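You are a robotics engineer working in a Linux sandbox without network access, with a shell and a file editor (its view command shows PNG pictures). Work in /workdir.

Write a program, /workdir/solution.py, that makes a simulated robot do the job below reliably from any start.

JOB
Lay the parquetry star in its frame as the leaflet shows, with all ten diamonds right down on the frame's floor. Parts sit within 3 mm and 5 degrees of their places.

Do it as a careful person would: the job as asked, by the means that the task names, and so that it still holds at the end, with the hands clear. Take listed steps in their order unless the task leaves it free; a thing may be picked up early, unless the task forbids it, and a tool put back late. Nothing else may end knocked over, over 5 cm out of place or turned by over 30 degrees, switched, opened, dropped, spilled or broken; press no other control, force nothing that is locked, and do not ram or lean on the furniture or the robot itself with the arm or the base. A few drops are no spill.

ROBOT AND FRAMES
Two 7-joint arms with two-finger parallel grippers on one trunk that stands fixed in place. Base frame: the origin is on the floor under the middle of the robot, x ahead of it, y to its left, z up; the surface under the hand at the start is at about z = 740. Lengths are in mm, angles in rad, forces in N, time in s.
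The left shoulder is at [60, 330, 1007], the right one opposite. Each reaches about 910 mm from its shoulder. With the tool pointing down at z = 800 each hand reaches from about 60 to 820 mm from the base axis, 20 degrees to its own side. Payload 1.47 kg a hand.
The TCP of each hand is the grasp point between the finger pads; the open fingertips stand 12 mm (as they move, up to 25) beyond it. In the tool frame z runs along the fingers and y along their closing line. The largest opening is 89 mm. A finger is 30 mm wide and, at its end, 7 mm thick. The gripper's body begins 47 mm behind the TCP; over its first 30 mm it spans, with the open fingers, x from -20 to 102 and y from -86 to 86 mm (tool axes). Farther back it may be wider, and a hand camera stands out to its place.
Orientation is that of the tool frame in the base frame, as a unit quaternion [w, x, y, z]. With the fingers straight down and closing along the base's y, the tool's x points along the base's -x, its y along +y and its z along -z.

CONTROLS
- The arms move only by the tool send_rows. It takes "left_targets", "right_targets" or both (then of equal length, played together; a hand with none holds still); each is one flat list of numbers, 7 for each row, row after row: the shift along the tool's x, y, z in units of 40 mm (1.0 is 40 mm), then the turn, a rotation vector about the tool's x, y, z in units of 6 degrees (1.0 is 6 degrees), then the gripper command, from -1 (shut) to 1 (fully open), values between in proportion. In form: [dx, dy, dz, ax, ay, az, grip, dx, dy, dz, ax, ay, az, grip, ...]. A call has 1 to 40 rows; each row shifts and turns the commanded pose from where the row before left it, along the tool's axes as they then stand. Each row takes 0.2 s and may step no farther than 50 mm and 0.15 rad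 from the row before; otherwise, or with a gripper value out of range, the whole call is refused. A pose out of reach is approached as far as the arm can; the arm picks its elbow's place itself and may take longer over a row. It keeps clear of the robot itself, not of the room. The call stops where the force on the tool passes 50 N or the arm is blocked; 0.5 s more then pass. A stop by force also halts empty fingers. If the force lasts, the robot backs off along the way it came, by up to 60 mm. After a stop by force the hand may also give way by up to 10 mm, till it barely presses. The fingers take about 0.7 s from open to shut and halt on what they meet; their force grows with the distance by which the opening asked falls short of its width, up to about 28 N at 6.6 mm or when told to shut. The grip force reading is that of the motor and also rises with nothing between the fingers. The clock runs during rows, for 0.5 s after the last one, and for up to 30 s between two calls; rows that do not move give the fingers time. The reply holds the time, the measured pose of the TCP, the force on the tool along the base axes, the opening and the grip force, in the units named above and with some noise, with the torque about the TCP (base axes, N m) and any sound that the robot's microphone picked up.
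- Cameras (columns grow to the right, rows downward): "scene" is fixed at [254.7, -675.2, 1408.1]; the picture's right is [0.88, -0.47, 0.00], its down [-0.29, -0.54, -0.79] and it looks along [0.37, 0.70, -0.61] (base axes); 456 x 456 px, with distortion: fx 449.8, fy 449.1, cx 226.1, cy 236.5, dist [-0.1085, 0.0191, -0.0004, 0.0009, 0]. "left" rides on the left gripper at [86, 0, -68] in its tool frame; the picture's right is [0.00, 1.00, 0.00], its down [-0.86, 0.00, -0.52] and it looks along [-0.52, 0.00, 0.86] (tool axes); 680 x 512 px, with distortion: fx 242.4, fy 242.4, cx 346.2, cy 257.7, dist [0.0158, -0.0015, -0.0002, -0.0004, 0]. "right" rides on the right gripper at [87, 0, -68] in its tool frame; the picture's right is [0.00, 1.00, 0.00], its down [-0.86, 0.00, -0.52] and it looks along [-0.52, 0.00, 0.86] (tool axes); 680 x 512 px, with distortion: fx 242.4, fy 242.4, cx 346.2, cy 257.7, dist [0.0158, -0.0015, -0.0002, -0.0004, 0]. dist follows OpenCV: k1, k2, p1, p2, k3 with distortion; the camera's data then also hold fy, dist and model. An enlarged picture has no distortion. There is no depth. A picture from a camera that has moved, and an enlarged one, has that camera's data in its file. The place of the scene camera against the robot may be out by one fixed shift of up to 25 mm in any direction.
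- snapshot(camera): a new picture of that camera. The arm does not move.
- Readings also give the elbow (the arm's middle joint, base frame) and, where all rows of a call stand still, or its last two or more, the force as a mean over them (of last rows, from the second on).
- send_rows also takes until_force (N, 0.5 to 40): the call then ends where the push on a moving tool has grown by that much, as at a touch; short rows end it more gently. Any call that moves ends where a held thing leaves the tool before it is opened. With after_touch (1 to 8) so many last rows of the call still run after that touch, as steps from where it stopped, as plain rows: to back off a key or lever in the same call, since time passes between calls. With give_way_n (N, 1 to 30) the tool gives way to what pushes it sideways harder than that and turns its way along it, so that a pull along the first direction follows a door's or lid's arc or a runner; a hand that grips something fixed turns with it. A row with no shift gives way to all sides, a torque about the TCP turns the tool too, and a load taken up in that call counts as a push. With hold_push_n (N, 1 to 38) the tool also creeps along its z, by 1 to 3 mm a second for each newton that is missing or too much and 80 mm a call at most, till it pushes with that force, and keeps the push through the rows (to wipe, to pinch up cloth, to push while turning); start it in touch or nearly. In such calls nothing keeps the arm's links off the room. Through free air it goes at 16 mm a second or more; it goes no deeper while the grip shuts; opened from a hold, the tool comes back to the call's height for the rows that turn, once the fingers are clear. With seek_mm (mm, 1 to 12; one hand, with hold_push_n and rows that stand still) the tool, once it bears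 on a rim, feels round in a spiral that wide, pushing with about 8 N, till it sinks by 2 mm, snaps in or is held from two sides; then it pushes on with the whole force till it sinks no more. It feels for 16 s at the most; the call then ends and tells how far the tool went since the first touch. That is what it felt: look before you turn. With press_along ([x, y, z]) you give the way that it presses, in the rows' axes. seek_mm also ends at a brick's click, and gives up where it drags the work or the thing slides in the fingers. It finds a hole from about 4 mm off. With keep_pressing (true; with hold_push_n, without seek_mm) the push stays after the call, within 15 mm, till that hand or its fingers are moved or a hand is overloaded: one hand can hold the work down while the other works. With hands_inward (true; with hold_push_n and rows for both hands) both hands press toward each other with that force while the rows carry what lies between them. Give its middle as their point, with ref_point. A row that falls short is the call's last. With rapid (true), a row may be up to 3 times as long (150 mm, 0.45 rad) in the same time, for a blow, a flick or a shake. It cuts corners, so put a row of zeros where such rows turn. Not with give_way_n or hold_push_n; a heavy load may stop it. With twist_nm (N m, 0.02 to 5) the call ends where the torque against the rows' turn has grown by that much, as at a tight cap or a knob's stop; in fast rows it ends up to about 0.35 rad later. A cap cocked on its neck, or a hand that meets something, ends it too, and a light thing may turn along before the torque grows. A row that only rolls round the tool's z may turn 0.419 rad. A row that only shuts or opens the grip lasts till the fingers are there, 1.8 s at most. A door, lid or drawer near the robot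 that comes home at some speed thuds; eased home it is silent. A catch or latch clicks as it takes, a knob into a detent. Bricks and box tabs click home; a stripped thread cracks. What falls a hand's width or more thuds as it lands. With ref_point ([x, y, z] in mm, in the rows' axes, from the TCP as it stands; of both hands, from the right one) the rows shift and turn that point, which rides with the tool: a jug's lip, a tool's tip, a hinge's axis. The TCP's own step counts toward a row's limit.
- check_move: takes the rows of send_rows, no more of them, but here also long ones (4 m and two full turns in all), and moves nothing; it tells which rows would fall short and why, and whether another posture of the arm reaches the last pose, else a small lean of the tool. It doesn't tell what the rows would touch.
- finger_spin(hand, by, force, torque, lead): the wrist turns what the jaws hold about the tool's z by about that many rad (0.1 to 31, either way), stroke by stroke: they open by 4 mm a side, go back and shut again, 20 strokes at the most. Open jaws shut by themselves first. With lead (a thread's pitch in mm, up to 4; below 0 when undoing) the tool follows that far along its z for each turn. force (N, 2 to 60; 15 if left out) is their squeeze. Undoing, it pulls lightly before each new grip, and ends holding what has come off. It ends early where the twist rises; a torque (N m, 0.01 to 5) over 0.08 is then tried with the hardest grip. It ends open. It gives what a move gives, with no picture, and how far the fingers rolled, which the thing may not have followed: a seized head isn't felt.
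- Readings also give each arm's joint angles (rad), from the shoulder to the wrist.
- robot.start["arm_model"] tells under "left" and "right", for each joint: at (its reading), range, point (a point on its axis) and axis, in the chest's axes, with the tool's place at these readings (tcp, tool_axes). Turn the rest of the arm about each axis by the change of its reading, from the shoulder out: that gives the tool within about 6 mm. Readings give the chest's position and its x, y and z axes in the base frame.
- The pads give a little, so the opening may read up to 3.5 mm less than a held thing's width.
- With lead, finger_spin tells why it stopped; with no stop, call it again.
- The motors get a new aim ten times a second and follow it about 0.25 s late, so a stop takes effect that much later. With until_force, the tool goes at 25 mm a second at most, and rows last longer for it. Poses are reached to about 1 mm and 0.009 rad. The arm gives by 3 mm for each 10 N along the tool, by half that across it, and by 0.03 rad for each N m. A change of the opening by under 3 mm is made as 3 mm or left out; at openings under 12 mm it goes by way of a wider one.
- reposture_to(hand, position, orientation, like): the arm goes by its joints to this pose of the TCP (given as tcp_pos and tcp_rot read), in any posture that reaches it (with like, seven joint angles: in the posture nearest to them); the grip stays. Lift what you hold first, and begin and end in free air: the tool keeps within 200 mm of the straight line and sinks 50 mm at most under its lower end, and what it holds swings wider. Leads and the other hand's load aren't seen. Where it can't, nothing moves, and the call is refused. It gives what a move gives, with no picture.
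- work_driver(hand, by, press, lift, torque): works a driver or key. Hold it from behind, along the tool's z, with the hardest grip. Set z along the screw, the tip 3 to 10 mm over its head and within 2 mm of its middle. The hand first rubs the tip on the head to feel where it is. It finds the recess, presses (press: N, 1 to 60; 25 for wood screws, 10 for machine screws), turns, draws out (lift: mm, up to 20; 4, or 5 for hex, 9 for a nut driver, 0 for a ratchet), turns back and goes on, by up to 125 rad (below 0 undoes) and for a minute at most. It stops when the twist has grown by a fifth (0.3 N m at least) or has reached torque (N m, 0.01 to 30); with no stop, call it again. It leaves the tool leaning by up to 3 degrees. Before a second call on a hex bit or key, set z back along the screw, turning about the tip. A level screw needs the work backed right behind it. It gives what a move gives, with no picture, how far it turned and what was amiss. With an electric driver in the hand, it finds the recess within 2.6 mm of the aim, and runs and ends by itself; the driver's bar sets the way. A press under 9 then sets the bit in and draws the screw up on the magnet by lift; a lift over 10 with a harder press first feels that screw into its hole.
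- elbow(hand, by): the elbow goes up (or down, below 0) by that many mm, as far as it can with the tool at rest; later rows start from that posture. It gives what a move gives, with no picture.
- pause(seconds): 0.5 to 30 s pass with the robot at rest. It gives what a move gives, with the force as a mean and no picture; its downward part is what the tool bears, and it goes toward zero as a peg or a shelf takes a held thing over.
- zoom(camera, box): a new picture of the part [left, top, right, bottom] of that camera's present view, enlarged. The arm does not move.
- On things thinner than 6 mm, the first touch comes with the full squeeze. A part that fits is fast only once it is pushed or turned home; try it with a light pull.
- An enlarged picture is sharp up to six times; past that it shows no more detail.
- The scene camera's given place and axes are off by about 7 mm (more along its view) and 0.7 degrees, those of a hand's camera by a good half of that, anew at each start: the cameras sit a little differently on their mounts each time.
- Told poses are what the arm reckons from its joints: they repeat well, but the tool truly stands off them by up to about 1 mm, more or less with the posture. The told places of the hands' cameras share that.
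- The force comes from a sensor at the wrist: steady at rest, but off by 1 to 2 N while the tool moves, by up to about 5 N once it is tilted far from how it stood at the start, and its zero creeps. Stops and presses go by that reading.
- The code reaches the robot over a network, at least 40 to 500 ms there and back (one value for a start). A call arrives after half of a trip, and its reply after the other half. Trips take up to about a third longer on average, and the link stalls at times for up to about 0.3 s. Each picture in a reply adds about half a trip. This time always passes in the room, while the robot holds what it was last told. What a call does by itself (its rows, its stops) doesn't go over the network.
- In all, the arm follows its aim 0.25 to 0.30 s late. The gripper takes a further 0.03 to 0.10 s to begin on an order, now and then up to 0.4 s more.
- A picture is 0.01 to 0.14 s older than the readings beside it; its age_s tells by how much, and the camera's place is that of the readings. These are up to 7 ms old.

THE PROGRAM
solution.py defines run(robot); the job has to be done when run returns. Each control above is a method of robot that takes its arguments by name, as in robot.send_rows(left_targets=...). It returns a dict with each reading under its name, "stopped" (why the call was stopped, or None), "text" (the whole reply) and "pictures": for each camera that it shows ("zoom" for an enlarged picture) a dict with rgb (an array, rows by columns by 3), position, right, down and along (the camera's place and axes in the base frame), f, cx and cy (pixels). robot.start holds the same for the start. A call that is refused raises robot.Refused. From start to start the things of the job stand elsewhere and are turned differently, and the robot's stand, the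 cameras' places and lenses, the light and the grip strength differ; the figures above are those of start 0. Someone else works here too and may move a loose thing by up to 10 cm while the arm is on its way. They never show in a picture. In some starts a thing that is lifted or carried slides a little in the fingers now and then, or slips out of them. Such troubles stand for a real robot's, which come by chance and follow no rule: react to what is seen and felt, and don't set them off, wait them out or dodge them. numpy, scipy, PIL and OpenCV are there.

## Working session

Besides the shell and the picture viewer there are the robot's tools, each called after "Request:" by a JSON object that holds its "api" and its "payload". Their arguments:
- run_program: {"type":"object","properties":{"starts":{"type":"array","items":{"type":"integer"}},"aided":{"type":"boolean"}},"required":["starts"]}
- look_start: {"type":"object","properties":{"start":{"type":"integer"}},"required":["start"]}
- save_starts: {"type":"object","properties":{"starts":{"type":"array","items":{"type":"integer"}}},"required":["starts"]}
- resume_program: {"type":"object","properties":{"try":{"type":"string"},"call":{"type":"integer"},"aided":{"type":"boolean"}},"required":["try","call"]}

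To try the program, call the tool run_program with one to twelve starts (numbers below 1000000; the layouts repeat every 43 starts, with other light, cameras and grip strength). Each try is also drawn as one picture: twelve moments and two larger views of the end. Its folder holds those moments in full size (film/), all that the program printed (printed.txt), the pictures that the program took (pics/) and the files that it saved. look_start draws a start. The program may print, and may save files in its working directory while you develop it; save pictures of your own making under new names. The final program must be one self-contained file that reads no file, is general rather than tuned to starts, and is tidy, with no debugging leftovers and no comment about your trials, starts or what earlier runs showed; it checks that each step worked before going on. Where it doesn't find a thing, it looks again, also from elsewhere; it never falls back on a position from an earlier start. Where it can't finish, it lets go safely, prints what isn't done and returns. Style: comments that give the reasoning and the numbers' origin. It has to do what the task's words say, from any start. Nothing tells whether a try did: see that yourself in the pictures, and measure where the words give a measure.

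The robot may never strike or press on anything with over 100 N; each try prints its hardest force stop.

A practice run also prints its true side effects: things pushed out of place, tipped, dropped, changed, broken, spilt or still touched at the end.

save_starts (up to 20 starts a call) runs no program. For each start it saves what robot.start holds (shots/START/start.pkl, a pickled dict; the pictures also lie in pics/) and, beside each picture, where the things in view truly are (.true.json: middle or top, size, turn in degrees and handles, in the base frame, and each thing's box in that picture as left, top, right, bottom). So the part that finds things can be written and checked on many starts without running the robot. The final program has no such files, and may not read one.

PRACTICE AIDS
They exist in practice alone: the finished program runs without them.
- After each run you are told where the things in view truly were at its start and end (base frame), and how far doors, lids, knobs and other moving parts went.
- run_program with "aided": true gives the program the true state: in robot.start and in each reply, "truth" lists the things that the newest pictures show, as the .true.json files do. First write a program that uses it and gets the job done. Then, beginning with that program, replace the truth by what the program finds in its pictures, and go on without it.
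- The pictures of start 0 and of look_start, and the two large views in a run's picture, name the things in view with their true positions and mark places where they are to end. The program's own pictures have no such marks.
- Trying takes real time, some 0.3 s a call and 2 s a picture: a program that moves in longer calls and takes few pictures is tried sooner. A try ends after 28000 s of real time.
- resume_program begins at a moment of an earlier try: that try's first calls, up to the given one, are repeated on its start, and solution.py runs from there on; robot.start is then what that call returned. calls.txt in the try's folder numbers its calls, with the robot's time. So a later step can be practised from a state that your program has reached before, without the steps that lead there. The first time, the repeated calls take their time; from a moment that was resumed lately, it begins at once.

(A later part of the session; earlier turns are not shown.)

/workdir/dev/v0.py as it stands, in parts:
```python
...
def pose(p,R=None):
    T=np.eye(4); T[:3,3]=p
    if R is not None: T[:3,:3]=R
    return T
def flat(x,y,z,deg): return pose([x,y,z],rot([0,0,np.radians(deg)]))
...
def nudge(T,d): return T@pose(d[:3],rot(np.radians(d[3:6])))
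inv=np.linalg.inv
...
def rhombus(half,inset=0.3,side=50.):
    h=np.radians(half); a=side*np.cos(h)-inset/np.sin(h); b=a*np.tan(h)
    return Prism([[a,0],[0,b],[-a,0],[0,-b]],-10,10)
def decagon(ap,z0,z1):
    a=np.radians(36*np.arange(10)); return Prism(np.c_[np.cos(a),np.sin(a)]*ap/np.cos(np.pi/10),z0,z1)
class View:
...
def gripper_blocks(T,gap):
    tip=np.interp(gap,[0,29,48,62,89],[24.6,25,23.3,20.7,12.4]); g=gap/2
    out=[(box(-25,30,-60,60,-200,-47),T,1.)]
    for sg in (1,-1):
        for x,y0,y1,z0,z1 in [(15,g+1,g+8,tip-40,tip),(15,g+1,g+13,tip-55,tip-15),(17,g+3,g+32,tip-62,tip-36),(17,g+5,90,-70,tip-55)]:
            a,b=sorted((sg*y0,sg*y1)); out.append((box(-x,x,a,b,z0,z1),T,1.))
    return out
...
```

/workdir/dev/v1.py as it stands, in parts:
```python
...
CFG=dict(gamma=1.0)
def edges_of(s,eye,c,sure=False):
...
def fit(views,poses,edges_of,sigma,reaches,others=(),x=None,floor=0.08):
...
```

```bash
cd /workdir; cat dev/mont.py dev/truth.py dev/t4.py dev/t3.py; cat dev/e3.py dev/e4.py; ls shots/0 shots/0/pics; cat shots/0/pics/000_left.true.json | head -80
```

```text
import sys,pickle,numpy as np
from PIL import Image,ImageDraw
def mont(ims,fn='/workdir/m.png',cols=3,W=600,H=450,labels=None):
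    rows=(len(ims)+cols-1)//cols
    M=Image.new('RGB',(W*cols,H*rows))
    for i,a in enumerate(ims):
        im=Image.fromarray(a); s=min(W/im.width,H/im.height)
        im=im.resize((int(im.width*s),int(im.height*s)),Image.LANCZOS)
        if labels: ImageDraw.Draw(im).text((3,3),str(labels[i]),fill=(255,0,255))
        M.paste(im,((i%cols)*W,(i//cols)*H))
    M.save(fn)
if __name__=='__main__':
    L=pickle.load(open(sys.argv[1],'rb')); idx=[int(a) for a in sys.argv[2:]]
    mont([L[i]['pic']['rgb'] for i in idx],labels=[f"{i} {L[i]['tag']}" for i in idx])
import json,numpy as np
def truth(s):
    T={}
    for c in ['scene','left','right']:
        for t in json.load(open(f'/workdir/shots/{s}/pics/000_{c}.true.json'))['things']:
            T[(t['name'],tuple(t['centre']))]=t
    T=list(T.values()); F=None
    for t in T:
        if 'frame' in t['name']: F=np.array(t['centre'][:2])
    if F is None:
        for t in T:
            if t['name']=='drawer front': F=np.array(t['centre'][:2])+[50,415]
            if t['name']=='top rail': F=np.array(t['centre'][:2])-[15,540]
    return T,F
import pickle,sys
sys.path.insert(0,'/workdir/dev')
from v1 import *
np.set_printoptions(precision=2,suppress=True,linewidth=170)
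L=pickle.load(open('/workdir/runs/009_start5/log.pkl','rb'))
L2=pickle.load(open('/workdir/runs/010_start5/log.pkl','rb'))
def frame_edges(eye,ao=97.94+.1,ai=77.3,c=0.8):
    E=edges_of(decagon(ao,-18,0),eye,c,True); inn=decagon(ai,-10,0); up=np.array([0,0,1.])
    for i in range(10):
        N=-inn.N[i]; a,b=inn.corners[i],inn.corners[(i+1)%10]
        E.append((a-c*(N+up)/2,b-c*(N+up)/2,c*(N-up)/2) if (N+up)@(eye-a)>0 else (a-c*N,b-c*N,0*N))
    return E
for G in (0.5,1,2.2):
  CFG['gamma']=G
  for h in ('left','right'):
    V=[]
    for l in L:
        if l['h']==h and l['tag']=='cal':
            v=View(l['pic']); v.blocks=gripper_blocks(pose(*l['pose']),l['gap']); V.append(v)
    def poses(x):
        F=flat(585+x[6],x[7],761+x[8],x[9]); F[:3,:2]*=1+x[10]/98
        return [(nudge(v.told,x[:6]),F) for v in V]
    x,r,st,obs=fit(V,poses,frame_edges,[4,4,4,.4,.4,.4,30,30,2,10,1],[8,4,2,1,.5,.4])
    sl=np.concatenate([o[6] for o in obs])
    print(G,h,x,'outer mad',np.median(np.abs(r[sl==0])).round(3),'inner',np.percentile(r[sl>0],[10,50,90]),np.median(sl[sl>0]).round(2))
import pickle,sys
sys.path.insert(0,'/workdir/dev')
from v0 import *
from mont import mont
np.set_printoptions(precision=2,suppress=True,linewidth=170)
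L=pickle.load(open('/workdir/runs/009_start5/log.pkl','rb'))
cal={h:pickle.load(open(f'/workdir/dev/cal_{h}.pkl','rb')) for h in ('left','right')}
start=[(492,294,-9),(510,183,1),(620,223,0),(469,-157,-2)]
ims=[]
def frame_edges(eye):
    E=[e for e in decagon(97.85,-18,0).edges(eye) if e[2]!='vert']
    inn=decagon(77.05,-10,0)
    return E+[(inn.corners[i],inn.corners[(i+1)%10],'in') for i in range(10)]
for j in range(4):
    sh=rhombus(36 if j<3 else 18); T0=flat(*start[j][:2],750,start[j][2]); G=None
    for l in L[12+7*j:12+7*j+6]:
        v=View(l['pic']); Tt=pose(*l['pose']); v.T=nudge(v.told,cal[l['h']][:6]); v.blocks=gripper_blocks(Tt,l['gap']); C=v.T
        if G is not None: T0=Tt@G
        x,r,st,obs=fit([v],lambda x:[(C,nudge(T0,x))],sh.edges,[5,5,5,2,2,5],[4,2,1,.5,.4])
        T=nudge(T0,x); g=inv(Tt)@T
        x2=fit([v],lambda x:[(C,nudge(T0,x))],sh.edges,[5,5,.01,.01,.01,5],[4,2,1,.5,.4])[0]; g2=inv(Tt)@nudge(T0,x2)
        if l['tag']=='gripped': G=g2
        K=obs[0][5]
        print(j,l['tag'].ljust(8),T[:3,3],np.degrees(rotvec(T[:3,:3])),'inhand',g[:3,3],'zfix',g2[:3,3],np.degrees(np.arctan2(g2[1,0],g2[0,0])).round(2),'n',len(r),'in',np.mean(np.abs(r)<.25).round(2),np.array([np.median(r[K==k]) for k in np.unique(K)]))
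        if l['tag'] in('hover','down'):
            F0=flat(*cal[l['h']][6:10]); x,r,st,_=fit([v],lambda x:[(C,nudge(F0,x))],frame_edges,[5,5,1,.1,.1,5],[2,1,.5,.4],others=[(sh,T,1.5)])
            print('        frame',x,len(r),np.mean(np.abs(r)<.25).round(2))
        if (j,l['tag']) in [(1,'atgrip'),(1,'down'),(3,'gripped'),(3,'down')]:
            im=cv2.resize(v.rgb,None,fx=2,fy=2,interpolation=cv2.INTER_CUBIC)
            for u in obs[0][1]: cv2.circle(im,(int(u[0]*2+1),int(u[1]*2+1)),2,(0,255,0),-1)
            for s_,T_,g_ in v.blocks: cv2.polylines(im,[cv2.convexHull((v.project(apply(T_,s_.corners))*2).astype(np.int32))],True,(255,255,0))
            ims.append(im)
mont(ims,cols=2,W=680,H=513)
def run(robot):
    b=Bot2(robot); T=robot.start['truth']
    F=np.array([585.,0.])
    b.go('right',[380,-330,950],tool(-20))
    for h,sg in (('left',1),('right',-1)):
        for psi,z,lean,off in [(0,900,0,40),(50,850,0,40),(100,850,0,40),(140,900,0,40),(60,880,15,-10),(20,880,-20,100)]:
            R=tool(sg*psi,lean); p=np.r_[F,z]-off*tool(sg*psi)[:,0]*(0.5)
            b.go(h,p,R,tail=2)
            b.look(h,ring(F,105,761)+ring(F,105,743),'cal')
        b.go(h,[380,330*sg,950],tool(20*sg))
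    B=[t for t in T if t['name']=='broad diamond']; S=[t for t in T if t['name']=='slim diamond']
    def job(h,t,slot,chir,psi_place,half,width):
        th=t['yaw']+90; c=np.array(t['centre'][:2]); sg=1 if h=='left' else -1
        psi=((th+chir*half)*sg+30)%180-30; psi*=sg
        tip={47:23.3,29:25}[width]
        b.grip[h]=G(width+22)
        b.go(h,np.r_[c,830],tool(psi),tail=2)
        b.look(h,ring(c,60,750),'before')
        b.go(h,np.r_[c,760-8+tip],tool(psi),step=15,tail=2)
        b.look(h,ring(c,60,750),'atgrip')
        b.setgrip(h,-1,1)
        b.look(h,ring(c,60,750),'gripped')
        b.go(h,np.r_[c,812],tool(psi),step=15)
        b.go(h,np.r_[slot,812],tool(psi_place),step=25,tail=2)
        b.snap(h,'hover')
        b.look(h,ring(slot,65,770),'hover')
        b.go(h,np.r_[slot,775],tool(psi_place),step=1.5,until_force=3)
        b.look(h,ring(slot,65,760),'down')
        b.setgrip(h,G(width+8),2)
        b.go(h,np.r_[slot,850],tool(psi_place),tail=2)
        b.look(h,ring(F,105,761),'after')
    def P(r,a): return F+r*np.array([np.cos(np.radians(a)),np.sin(np.radians(a))])
    B.sort(key=lambda t:t['centre'][0]); S.sort(key=lambda t:t['centre'][0])
    job('left',B[0],P(40.45,-36),1,0,36,47)
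    job('left',B[1],P(40.45,36),1,72,36,47)
    job('left',B[2],P(40.45,108),1,144,36,47)
    b.go('left',[380,330,950],tool(20))
    job('right',S[1],P(65.45,0),-1,-108,18,29)
    b.save()
def run(robot):
    b=Bot2(robot); T=robot.start['truth']
    F=np.array([585.,0.])
    b.go('right',[380,-330,950],tool(-20))
    def P(r,a): return F+r*np.array([np.cos(np.radians(a)),np.sin(np.radians(a))])
    def job(h,c,th,slot,chir,psi_place,half,width):
        c=np.array(c,float); sg=1 if h=='left' else -1
        psi=((th+chir*half)*sg+30)%180-30; psi*=sg
        tip={47:23.3,29:25}[width]
        b.grip[h]=G(width+16)
        b.go(h,np.r_[c,830],tool(psi),tail=2)
        b.go(h,np.r_[c,760-7+tip],tool(psi),step=15,tail=2)
        b.zoom(h,[246,205,446,355],'atgrip')
        b.setgrip(h,-1,1)
        b.zoom(h,[246,205,446,355],'gripped')
        b.go(h,np.r_[c,812],tool(psi),step=15)
        b.go(h,np.r_[slot,812],tool(psi_place),step=25,tail=2)
        b.zoom(h,[246,205,446,355],'hover')
        b.zoom(h,[290,225,403,310],'hover6')
        b.go(h,np.r_[slot,775],tool(psi_place),step=1.5,until_force=3)
        print(b.last['text'][:60],[k for k in b.last if not k.startswith(('left_','right_','chest'))])
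        b.zoom(h,[246,205,446,355],'down')
        b.setgrip(h,G(width+8),2)
        print([k for k in b.last if not k.startswith(('left_','right_','chest'))])
        b.go(h,np.r_[slot,850],tool(psi_place),tail=2)
        print([k for k in b.last if not k.startswith(('left_','right_','chest'))])
    job('left',(493,294.4),-9,P(40.45,-36)+[.9,.5],1,0,36,47)
    b.zoom('left',[200,120,313,205],'rim6')
    # slide a diamond with shut fingertips
    for c,psi in (((511,183),90),):
        b.grip['left']=-1
        b.go('left',[*c,820],tool(psi))
        b.go('left',[*c,790],tool(psi),step=10)
        b.go('left',[*c,778],tool(psi),step=1,until_force=2)
        b.go('left',[c[0]-60,c[1],b.pose('left')[0][2]],tool(psi),step=5,hold_push_n=4)
        b.go('left',[c[0]-60,c[1],830],tool(psi),step=10,tail=2)
    b.go('left',[380,330,950],tool(20))
    job('right',(469.4,-156.5),-2,P(65.45,-72),1,0,18,29)
    for c,psi in (((654,-232),-90),):
        b.grip['right']=-1
        b.go('right',[*c,820],tool(psi))
        b.go('right',[*c,790],tool(psi),step=10)
        b.go('right',[*c,778],tool(psi),step=1,until_force=2)
        b.go('right',[c[0]-50,c[1]+40,b.pose('right')[0][2]-1],tool(psi),step=5)
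        b.go('right',[c[0]-50,c[1]+40,830],tool(psi),step=10,tail=2)
        b.snap('right')
    b.save()
shots/0:
pics
start.pkl

shots/0/pics:
000_left.json
000_left.png
000_left.true.json
000_right.json
000_right.png
000_right.true.json
000_scene.json
000_scene.png
000_scene.true.json
{"time_s": 0.0, "things": [{"name": "broad diamond", "centre": [572.0, 134.0, 750.0], "size": [58.0, 80.0, 20.0], "yaw": -81.0, "tilt": 0, "foot_top_z": [740.0, 760.0], "box": [314, 237, 347, 281]}, {"name": "broad diamond", "centre": [592.0, 276.0, 750.0], "size": [58.0, 80.0, 20.0], "yaw": -98.0, "tilt": 0, "foot_top_z": [740.0, 760.0], "box": [393, 249, 427, 290]}, {"name": "broad diamond", "centre": [674.0, 171.0, 750.0], "size": [58.0, 80.0, 20.0], "yaw": -87.0, "tilt": 0, "foot_top_z": [740.0, 760.0], "box": [336, 286, 366, 322]}, {"name": "broad diamond", "centre": [770.0, 130.0, 750.0], "size": [58.0, 80.0, 20.0], "yaw": -99.0, "tilt": 0, "foot_top_z": [740.0, 760.0], "box": [317, 321, 345, 352]}, {"name": "broad diamond", "centre": [732.0, 287.0, 750.0], "size": [58.0, 80.0, 20.0], "yaw": -86.0, "tilt": 0, "foot_top_z": [740.0, 760.0], "box": [391, 308, 420, 341]}, {"name": "slim diamond", "centre": [489.0, -195.0, 750.0], "size": [30.0, 93.0, 20.0], "yaw": -101.0, "tilt": 0, "foot_top_z": [740.0, 760.0], "box": [105, 182, 135, 241]}, {"name": "slim diamond", "centre": [549.0, -254.0, 750.0], "size": [30.0, 93.0, 20.0], "yaw": -88.0, "tilt": 0, "foot_top_z": [740.0, 760.0], "box": [81, 218, 121, 271]}, {"name": "slim diamond", "centre": [602.0, -327.0, 750.0], "size": [30.0, 93.0, 20.0], "yaw": -67.0, "tilt": 0, "foot_top_z": [740.0, 760.0], "box": [44, 247, 102, 293]}, {"name": "slim diamond", "centre": [707.0, -243.0, 750.0], "size": [30.0, 93.0, 20.0], "yaw": -83.0, "tilt": 0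, "foot_top_z": [740.0, 760.0], "box": [131, 293, 162, 333]}, {"name": "slim diamond", "centre": [750.0, -364.0, 750.0], "size": [30.0, 93.0, 20.0], "yaw": -75.0, "tilt": 0, "foot_top_z": [740.0, 760.0], "box": [75, 309, 117, 347]}, {"name": "brass finial", "centre": [538.0, 490.0, 895.0], "size": [26.0, 26.0, 40.0], "yaw": -180.0, "tilt": 0, "foot_top_z": [875.0, 915.0], "box": [602, 286, 654, 320]}, {"name": "ten-sided frame", "centre": [635.0, -50.0, 752.0], "size": [196.0, 206.0, 18.0], "yaw": -90.0, "tilt": 0, "foot_top_z": [743.0, 761.0], "box": [173, 237, 289, 327]}, {"name": "spindle", "centre": [584.0, 490.0, 816.0], "size": [16.0, 16.0, 106.0], "yaw": -180.0, "tilt": 0, "foot_top_z": [763.0, 868.0], "box": [535, 271, 579, 310]}, {"name": "top rail", "centre": [650.0, 490.0, 868.0], "size": [270.0, 30.0, 14.0], "yaw": 180.0, "tilt": 0, "foot_top_z": [861.0, 875.0], "box": [526, 270, 637, 396]}, {"name": "drawer front", "centre": [585.0, -465.0, 808.0], "size": [31.0, 56.0, 119.0], "yaw": 0.0, "tilt": 0, "foot_top_z": [748.0, 867.0], "box": [0, 265, 13, 276]}, {"name": "spindle", "centre": [628.0, 490.0, 816.0], "size": [16.0, 16.0, 106.0], "yaw": 180.0, "tilt": 0, "foot_top_z": [763.0, 868.0], "box": [524, 291, 564, 332]}]}
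```

View /workdir/start0/pics/000_scene.png

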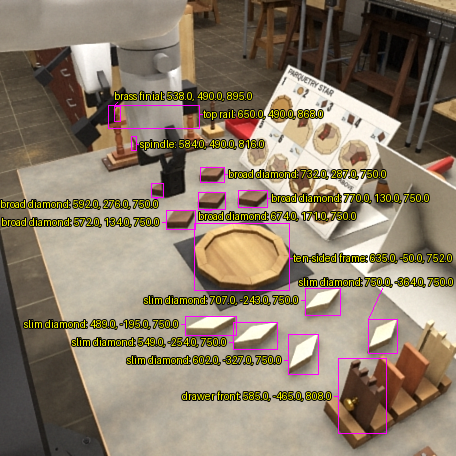

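View /workdir/shots/0/pics/000_left.png

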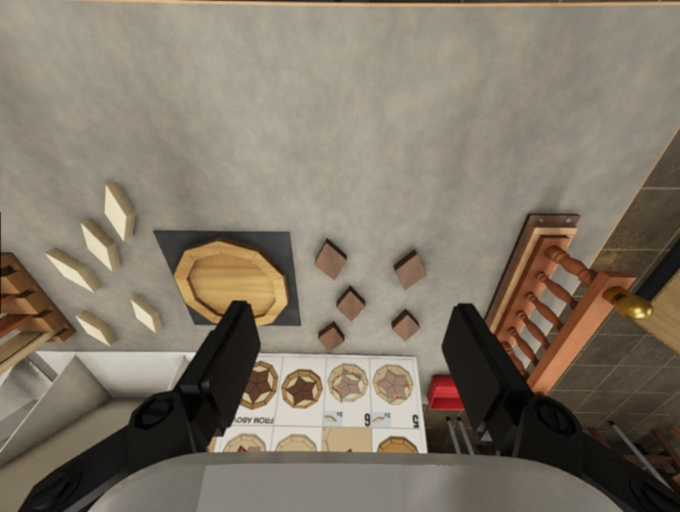

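```bash
cd /workdir; python dev/mont.py runs/009_start5/log.pkl 19 20 21 22 23 24 25 36 38; ls runs/009_start5 runs/009_start5/film; head -c 1500 runs/009_start5/calls.txt
```

```text
runs/009_start5:
calls.txt
film
film.png
log.pkl
pics
printed.txt
solution.py

runs/009_start5/film:
00_0s.png
01_15s.png
02_21s.png
03_34s.png
04_46s.png
05_57s.png
06_63s.png
07_75s.png
08_88s.png
09_100s.png
10_105s.png
11_116s.png
1 1.6 s send_rows
2 4.4 s send_rows
3 4.5 s zoom
4 7.0 s send_rows
5 7.0 s zoom
6 9.5 s send_rows
7 9.6 s zoom
8 11.7 s send_rows
9 11.8 s zoom
10 15.0 s send_rows
11 15.1 s zoom
12 17.6 s send_rows
13 17.7 s zoom
14 20.7 s send_rows
15 23.9 s send_rows
16 24.0 s zoom
17 26.4 s send_rows
18 26.5 s zoom
19 29.0 s send_rows
20 29.1 s zoom
21 31.1 s send_rows
22 31.2 s zoom
23 34.5 s send_rows
24 34.6 s zoom
25 37.0 s send_rows
26 37.1 s zoom
27 40.0 s send_rows
28 42.0 s send_rows
29 42.1 s zoom
30 44.0 s send_rows
31 44.3 s zoom
32 46.0 s send_rows
33 46.1 s zoom
34 47.4 s send_rows
35 51.2 s send_rows
36 51.3 s snapshot
37 51.4 s zoom
38 55.9 s send_rows
39 56.0 s zoom
40 57.3 s send_rows
41 58.7 s send_rows
42 58.8 s zoom
43 61.0 s send_rows
44 61.1 s zoom
45 63.0 s send_rows
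46 63.1 s zoom
47 64.9 s send_rows
48 65.0 s zoom
49 66.2 s send_rows
50 68.8 s send_rows
51 68.9 s snapshot
52 69.1 s zoom
53 73.7 s send_rows
54 73.8 s zoom
55 75.0 s send_rows
56 76.4 s send_rows
57 76.5 s zoom
58 78.8 s send_rows
59 78.8 s zoom
60 80.7 s send_rows
61 80.8 s zoom
62 82.6 s send_rows
63 82.7 s zoom
64 84.1 s send_rows
65 87.9 s send_rows
66 88.0 s snapshot
67 88.1 s zoom
68 92.8 s send_rows
69 92.9 s zoom
70 94.2 s send_rows
71 95.6 s send_rows
72 95.7 s zoom
73 99.8 s send_rows
74 102.0 s send_rows
75 102.1 s zoom
76 103.9 s send_rows
77 104.0 s zoom
78 105.3 s send_rows
79 105.4 s zoom
80 106.6 s send_rows
81 109.8 s send_rows
82 109.9 s snapshot
83 110.1 s zoom
84 113.5 s send_rows
```

View /workdir/m.png

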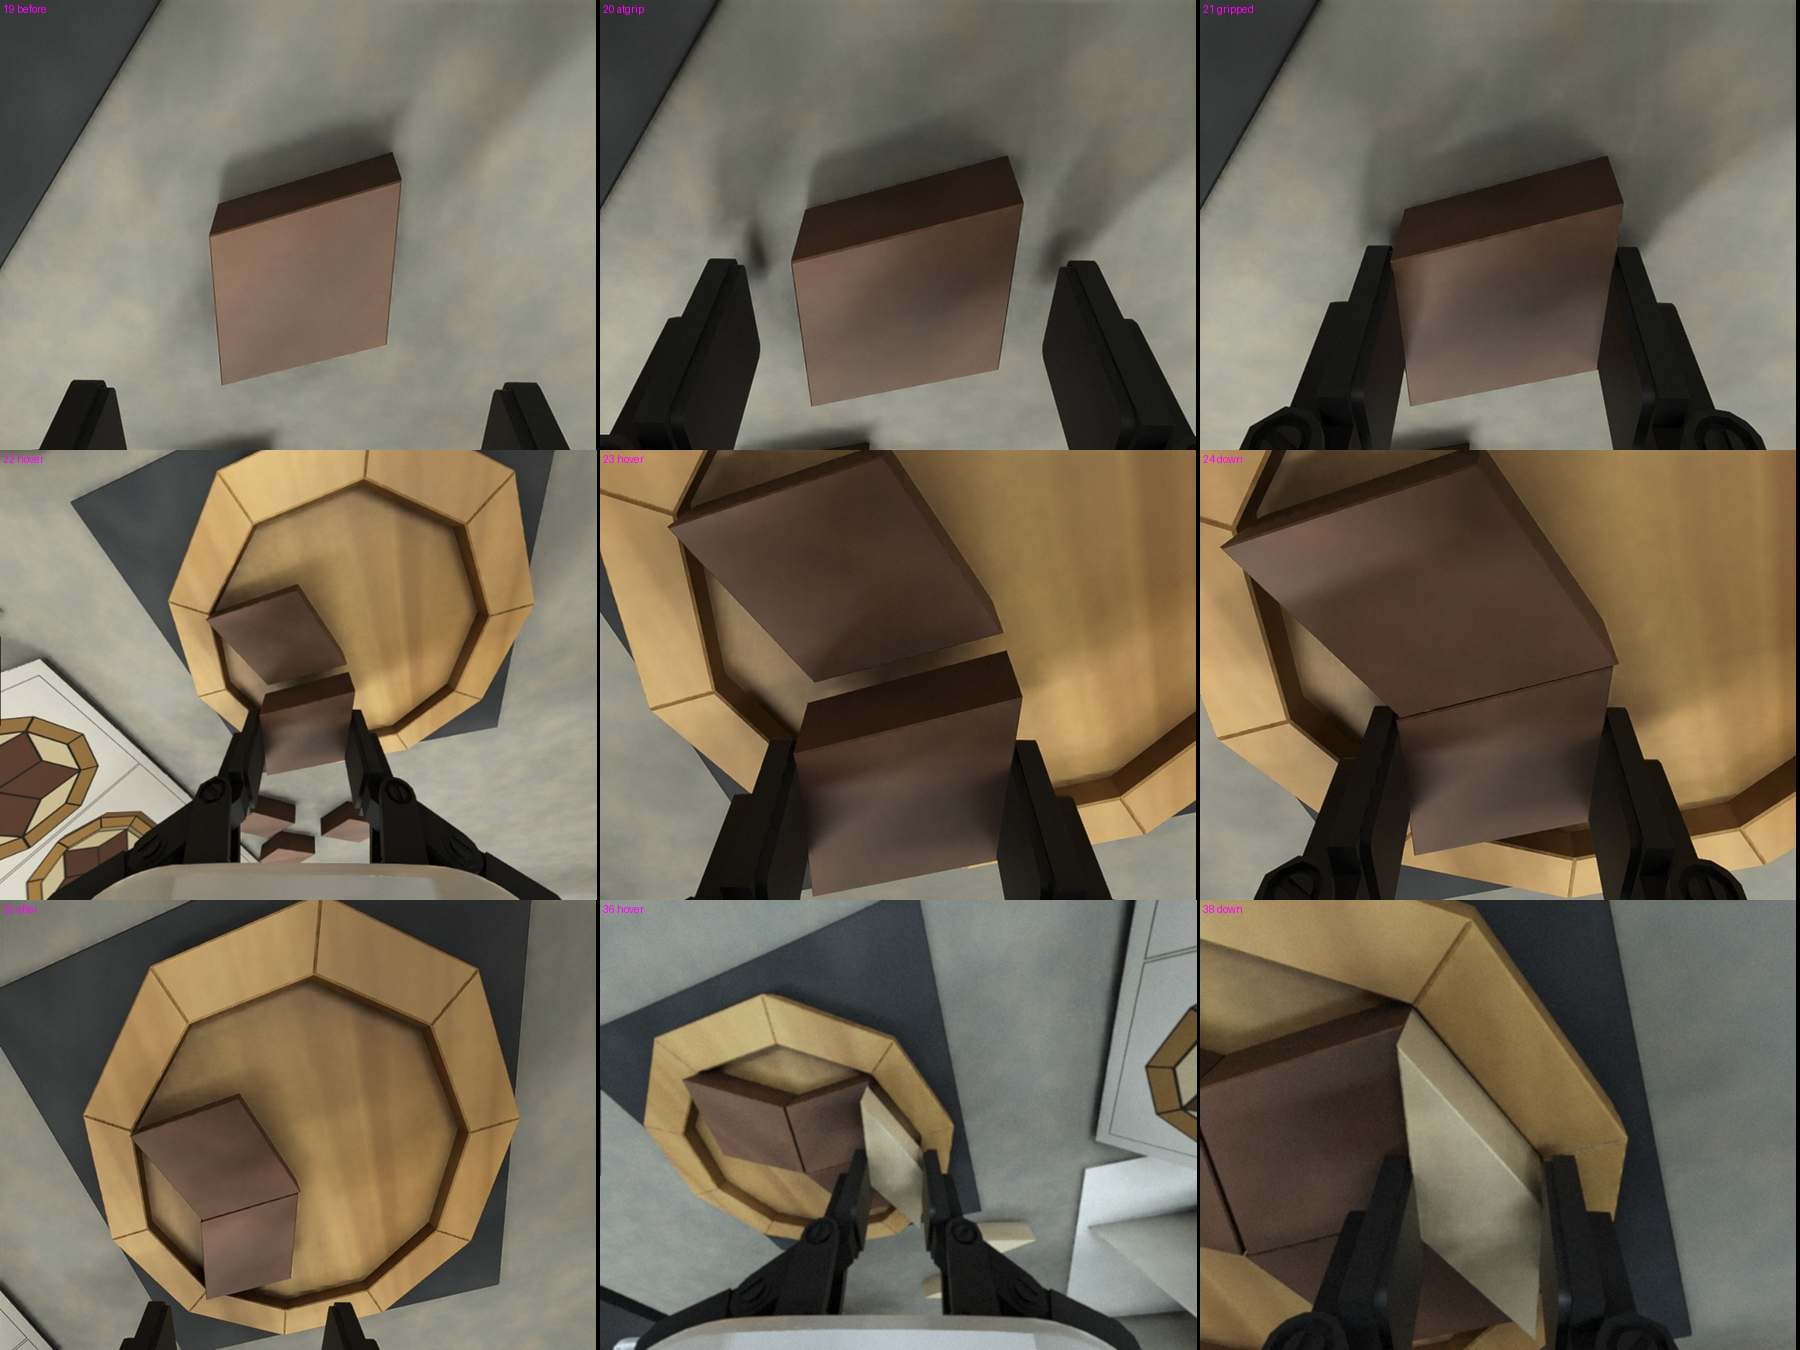

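```bash
cd /workdir; cat > dev/t5.py <<'EOF'
import pickle,sys
sys.path.insert(0,'/workdir/dev')
from v1 import *
np.set_printoptions(precision=2,suppress=True,linewidth=190)
L=pickle.load(open('/workdir/runs/009_start5/log.pkl','rb'))
def frame_edges(eye,ao=97.5,ai=77.3,c=0.8):
    E=edges_of(decagon(ao,-18,0),eye,c,True); inn=decagon(ai,-10,0); up=np.array([0,0,1.])
    for i in range(10):
        N=-inn.N[i]; a,b=inn.corners[i],inn.corners[(i+1)%10]
        E.append((a-c*(N+up)/2,b-c*(N+up)/2,c*(N-up)/2) if (N+up)@(eye-a)>0 else (a-c*N,b-c*N,0*N))
    return E
CFG['gamma']=2.2
cal={}
for h in ('left','right'):
    V=[]
    for l in L:
        if l['h']==h and l['tag']=='cal':
            v=View(l['pic']); v.blocks=gripper_blocks(pose(*l['pose']),l['gap']); V.append(v)
    def poses(x):
        F=flat(585+x[6],x[7],761+x[8],x[9]); F[:3,:2]*=1+x[10]/98
        return [(nudge(v.told,x[:6]),F) for v in V]
    x,r,st,obs=fit(V,poses,frame_edges,[4,4,4,.4,.4,.4,30,30,2,10,1],[8,4,2,1,.5,.4]); cal[h]=x; print(x)
start=[(492,294,-9),(510,183,1),(620,223,0),(469,-157,-2)]
for j in range(4):
    sh=rhombus(36 if j<3 else 18); T0=flat(*start[j][:2],750,start[j][2]); G=None
    E=lambda eye:edges_of(sh,eye,.5)
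    for l in L[12+7*j:12+7*j+6]:
        v=View(l['pic']); Tt=pose(*l['pose']); v.T=nudge(v.told,cal[l['h']][:6]); v.blocks=gripper_blocks(Tt,l['gap']); C=v.T
        if G is not None: T0=Tt@G
        x,r,st,obs=fit([v],lambda x:[(C,nudge(T0,x))],E,[5,5,5,4,4,5],[4,2,1,.5,.4])
        T=nudge(T0,x); g=inv(Tt)@T
        x2,r2,_,o2=fit([v],lambda x:[(C,nudge(T0,x))],E,[5,5,.01,.01,.01,5],[4,2,1,.5,.4]); g2=inv(Tt)@nudge(T0,x2)
        if l['tag']=='gripped': G=g2
        K=o2[0][5]
        print(j,l['tag'].ljust(8),'z,tilt',x[2:5],'inhand',g[:3,3],'zfix',g2[:3,3],np.degrees(np.arctan2(g2[1,0],g2[0,0])).round(2),'n',len(r),'in',np.mean(np.abs(r)<.25).round(2),np.array([np.median(r2[K==k]) for k in np.unique(K)]))
EOF
python dev/t5.py
```

```text
[-0.75 -3.22 -1.53 -0.08  0.08 -0.33  0.96  0.46  0.12 -0.14 -0.01]
[ 4.58  1.72  4.71 -0.25 -0.2   0.15  0.08  0.79 -0.13 -0.29 -0.03]
0 before   z,tilt [ 0.39 -0.48 -0.19] inhand [-0.31 -0.63 79.6 ] zfix [-0.58 -0.7  80.  ] -144.26 n 131 in 0.91 [ 0.01 -0.12 -0.42 -0.07 -0.    0.01 -0.15]
0 atgrip   z,tilt [ 0.79 -1.61  1.1 ] inhand [-0.43 -1.12 24.71] zfix [-0.89 -1.05 25.5 ] -143.82 n 131 in 0.85 [ 0.06 -0.22 -0.02 -0.17 -0.11  0.27 -0.23]
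0 gripped  z,tilt [ 0.36 -1.14  0.42] inhand [-0.78 -0.17 25.54] zfix [-0.95 -0.05 25.9 ] -143.11 n 131 in 0.73 [ 0.06  0.11 -0.03 -0.56 -0.12  0.33 -0.04]
0 hover    z,tilt [ 0.69 -1.29  0.38] inhand [-0.69  0.3  25.22] zfix [-1.13  0.57 25.9 ] -143.41 n 119 in 0.7 [ 0.   -0.06 -0.04 -0.47 -0.02  0.46 -0.2 ]
0 hover    z,tilt [ 0.89 -1.42  0.72] inhand [-0.67  0.4  25.01] zfix [-1.25  0.7  25.9 ] -143.4 n 116 in 0.81 [ 0.02 -0.03 -0.03 -0.68 -0.02 -0.11 -0.32]
0 down     z,tilt [ 0.46 -1.32  0.69] inhand [-0.59  0.56 25.44] zfix [-0.85  0.62 25.9 ] -143.22 n 115 in 0.77 [ 0.09 -0.02 -0.01 -0.62 -0.1   0.32 -0.04]
1 before   z,tilt [ 0.22 -0.84  0.09] inhand [-1.63 -0.84 78.99] zfix [-1.69 -0.7  79.21] -144.1 n 131 in 0.69 [ 0.03 -0.18 -0.01 -0.07 -0.02  0.3  -0.05]
1 atgrip   z,tilt [ 0.82 -1.49  0.93] inhand [-1.31 -0.57 23.09] zfix [-1.84 -0.38 23.9 ] -143.87 n 131 in 0.82 [ 0.06 -0.15 -0.01 -0.16 -0.07  1.   -0.35]
1 gripped  z,tilt [ 0.41 -1.18  0.34] inhand [-1.58 -0.65 23.49] zfix [-1.8  -0.47 23.9 ] -143.58 n 110 in 0.76 [ 0.04  0.13 -0.03 -0.58 -0.08  0.96 -0.3 ]
1 hover    z,tilt [ 0.3  -1.26  0.35] inhand [-1.31 -1.28 23.61] zfix [-1.41 -1.21 23.91] -143.55 n 108 in 0.69 [ 0.04  0.18 -0.06 -0.53 -0.16  0.25 -0.11]
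1 hover    z,tilt [ 0.35 -1.17  0.45] inhand [-1.4  -1.14 23.56] zfix [-1.56 -1.05 23.91] -143.57 n 108 in 0.8 [ 0.07  0.08 -0.03 -0.61 -0.11  0.29 -0.05]
1 down     z,tilt [ 1.76 -0.71 -1.24] inhand [ 1.87 -1.14 22.14] zfix [-0.54 -0.8  23.9 ] -143.74 n 113 in 0.7 [-0.    0.06 -0.15 -0.29  0.05  0.14 -0.15]
2 before   z,tilt [ 0.56 -0.81  0.18] inhand [-2.54 -0.45 78.53] zfix [-2.76 -0.19 79.08] -143.67 n 131 in 0.66 [ 0.01 -0.16 -0.01 -0.08 -0.01  0.36 -0.1 ]
2 atgrip   z,tilt [ 0.91 -1.57  1.05] inhand [-2.1  -0.5  23.38] zfix [-2.7  -0.3  24.28] -143.39 n 131 in 0.85 [ 0.06 -0.14 -0.01 -0.16 -0.08  0.4  -0.39]
2 gripped  z,tilt [ 0.53 -1.04  0.51] inhand [-2.39 -0.07 23.95] zfix [-2.72  0.11 24.48] -143.39 n 131 in 0.7 [ 0.03  0.13 -0.04 -0.6  -0.04  0.99 -0.07]
2 hover    z,tilt [ 0.55 -1.13  0.46] inhand [-0.45 -1.22 23.96] zfix [-0.78 -1.06 24.5 ] -143.42 n 113 in 0.86 [ 0.02  0.22 -0.09 -0.69 -0.11  0.31 -0.23]
2 hover    z,tilt [ 0.55 -1.26  0.61] inhand [-0.59 -1.01 23.96] zfix [-0.86 -0.86 24.5 ] -143.31 n 110 in 0.71 [ 0.02  0.13 -0.03 -0.59 -0.15  0.33 -0.17]
2 down     z,tilt [-1.85  1.03 -2.04] inhand [-2.6  -1.04 26.34] zfix [-0.85 -1.43 24.5 ] -143.72 n 110 in 0.74 [-0.01 -0.1  -0.13 -0.5   0.07  0.02 -0.23]
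3 before   z,tilt [-0.21 -0.76 -0.92] inhand [ 0.55  1.32 80.21] zfix [ 0.54  1.32 80.  ] 162.5 n 126 in 0.97 [-0.13  0.01 -0.52 -0.02  0.   -0.04  0.06]
3 atgrip   z,tilt [-0.77 -0.96 -0.9 ] inhand [ 0.21  1.36 28.07] zfix [ 0.54  1.49 27.3 ] 162.34 n 126 in 0.97 [ 0.14  0.04 -0.6  -0.08 -0.02  0.06  0.11]
3 gripped  z,tilt [-0.95 -0.98 -1.  ] inhand [ 0.07  0.29 28.35] zfix [ 0.48  0.54 27.4 ] 161.83 n 112 in 0.95 [ 0.22  0.04 -0.57 -0.12  0.    0.07  0.07]
3 hover    z,tilt [-1.1  -1.47 -0.81] inhand [ 0.39 -1.17 28.51] zfix [ 0.7  -0.78 27.41] 161.96 n 117 in 0.78 [ 0.47  0.05  0.12 -0.06 -0.02  0.16  0.16]
3 hover    z,tilt [-0.94 -0.68 -0.64] inhand [ 0.35 -1.06 28.35] zfix [ 0.72 -0.76 27.41] 161.93 n 112 in 0.79 [ 0.37  0.14 -0.18 -0.07 -0.01  0.08  0.09]
3 down     z,tilt [0.43 0.48 0.64] inhand [ 1.85 -0.59 26.97] zfix [ 1.65 -0.67 27.41] 162.74 n 118 in 0.83 [ 0.02  0.12  0.07  0.01 -0.03 -0.26 -0.02]
```

```bash
cd /workdir; df -h . | tail -1; du -sh runs shots; ls runs/010_start5/pics | head -5; python - <<'EOF'
import pickle,numpy as np
np.set_printoptions(precision=2,suppress=True,linewidth=200)
P=[]
for s in range(46):
    d=pickle.load(open(f'shots/{s}/start.pkl','rb'))
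    P.append(np.r_[d['left_tcp_pos'],d['left_joint angles'][6],d['right_tcp_pos'],d['right_joint angles'][6],d['left_finger_gap'],d['chest position']])
P=np.array(P); print(P.min(0)); print(P.max(0))
print(P[[33,36,42,45]])
print([k for k in d]); print(d['arm_model']['left'])
EOF
```

```text
/dev/vda        252G  1.7G   80G   3% /
111M	runs
178M	shots
000_left.json
000_left.png
000_right.json
000_right.png
000_scene.json
[ 342.6   100.    986.4    -2.85  347.7  -655.    980.4    -2.81   88.7    -0.2    -0.2  1006.8 ]
[ 571.1   613.7  1090.2     2.5   600.4   -32.7  1089.6     2.53   89.      0.2     0.2  1007.2 ]
[[ 379.2   571.9  1086.1     2.5   466.7  -316.5  1051.2    -2.81   88.8    -0.2     0.1  1007.1 ]
 [ 438.3   269.3  1046.9    -2.62  391.6  -554.8  1079.      2.46   88.7     0.1     0.1  1007.1 ]
 [ 412.9   208.7  1087.5    -2.72  351.8  -604.2  1086.9     2.35   88.8     0.1     0.1  1007.1 ]
 [ 465.1   210.8  1011.4    -2.62  347.7  -608.7  1007.5     2.39   88.9     0.1    -0.   1007.  ]]
['stopped', 'text', 'time_s', 'left_tcp_pos', 'left_tcp_rot', 'left_force', 'left_moment', 'left_finger_gap', 'left_grip_force', 'left_joint angles', 'left_elbow', 'right_tcp_pos', 'right_tcp_rot', 'right_force', 'right_moment', 'right_finger_gap', 'right_grip_force', 'right_joint angles', 'right_elbow', 'chest position', 'chest axes', 'pictures', 'arm_model']
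{'at': [1.35664, -0.33772, -0.94771, 2.10068, -0.28711, 1.25594, -2.61398], 'range': [[-3.05433, 3.05433], [-2.02458, 2.05949], [-3.05433, 3.05433], [-0.05236, 3.15905], [-3.05433, 3.05433], [-1.65806, 3.10669], [-3.05433, 3.05433]], 'point': [[60.0, 330.0, 0.0], [60.0, 330.0, 0.0], [39.4, 424.9, 276.4], [87.2, 405.7, 286.6], [399.4, 249.0, 251.1], [399.4, 249.0, 251.1], [465.1, 210.7, 154.1]], 'axis': [[0.0, 0.0, -1.0], [0.9771, 0.2126, 0.0], [0.0704, -0.3238, -0.9435], [0.4073, 0.8727, -0.2691], [-0.8213, 0.4789, 0.3099], [0.5037, 0.8639, 0.0001], [0.0002, -0.0002, 1.0]], 'slides': [False, False, False, False, False, False, False], 'tcp': [465.0, 210.8, 4.3], 'tool_axes': [[-1.0, 0.0003, 0.0002], [0.0003, 1.0, 0.0002], [-0.0002, 0.0002, -1.0]]}
```

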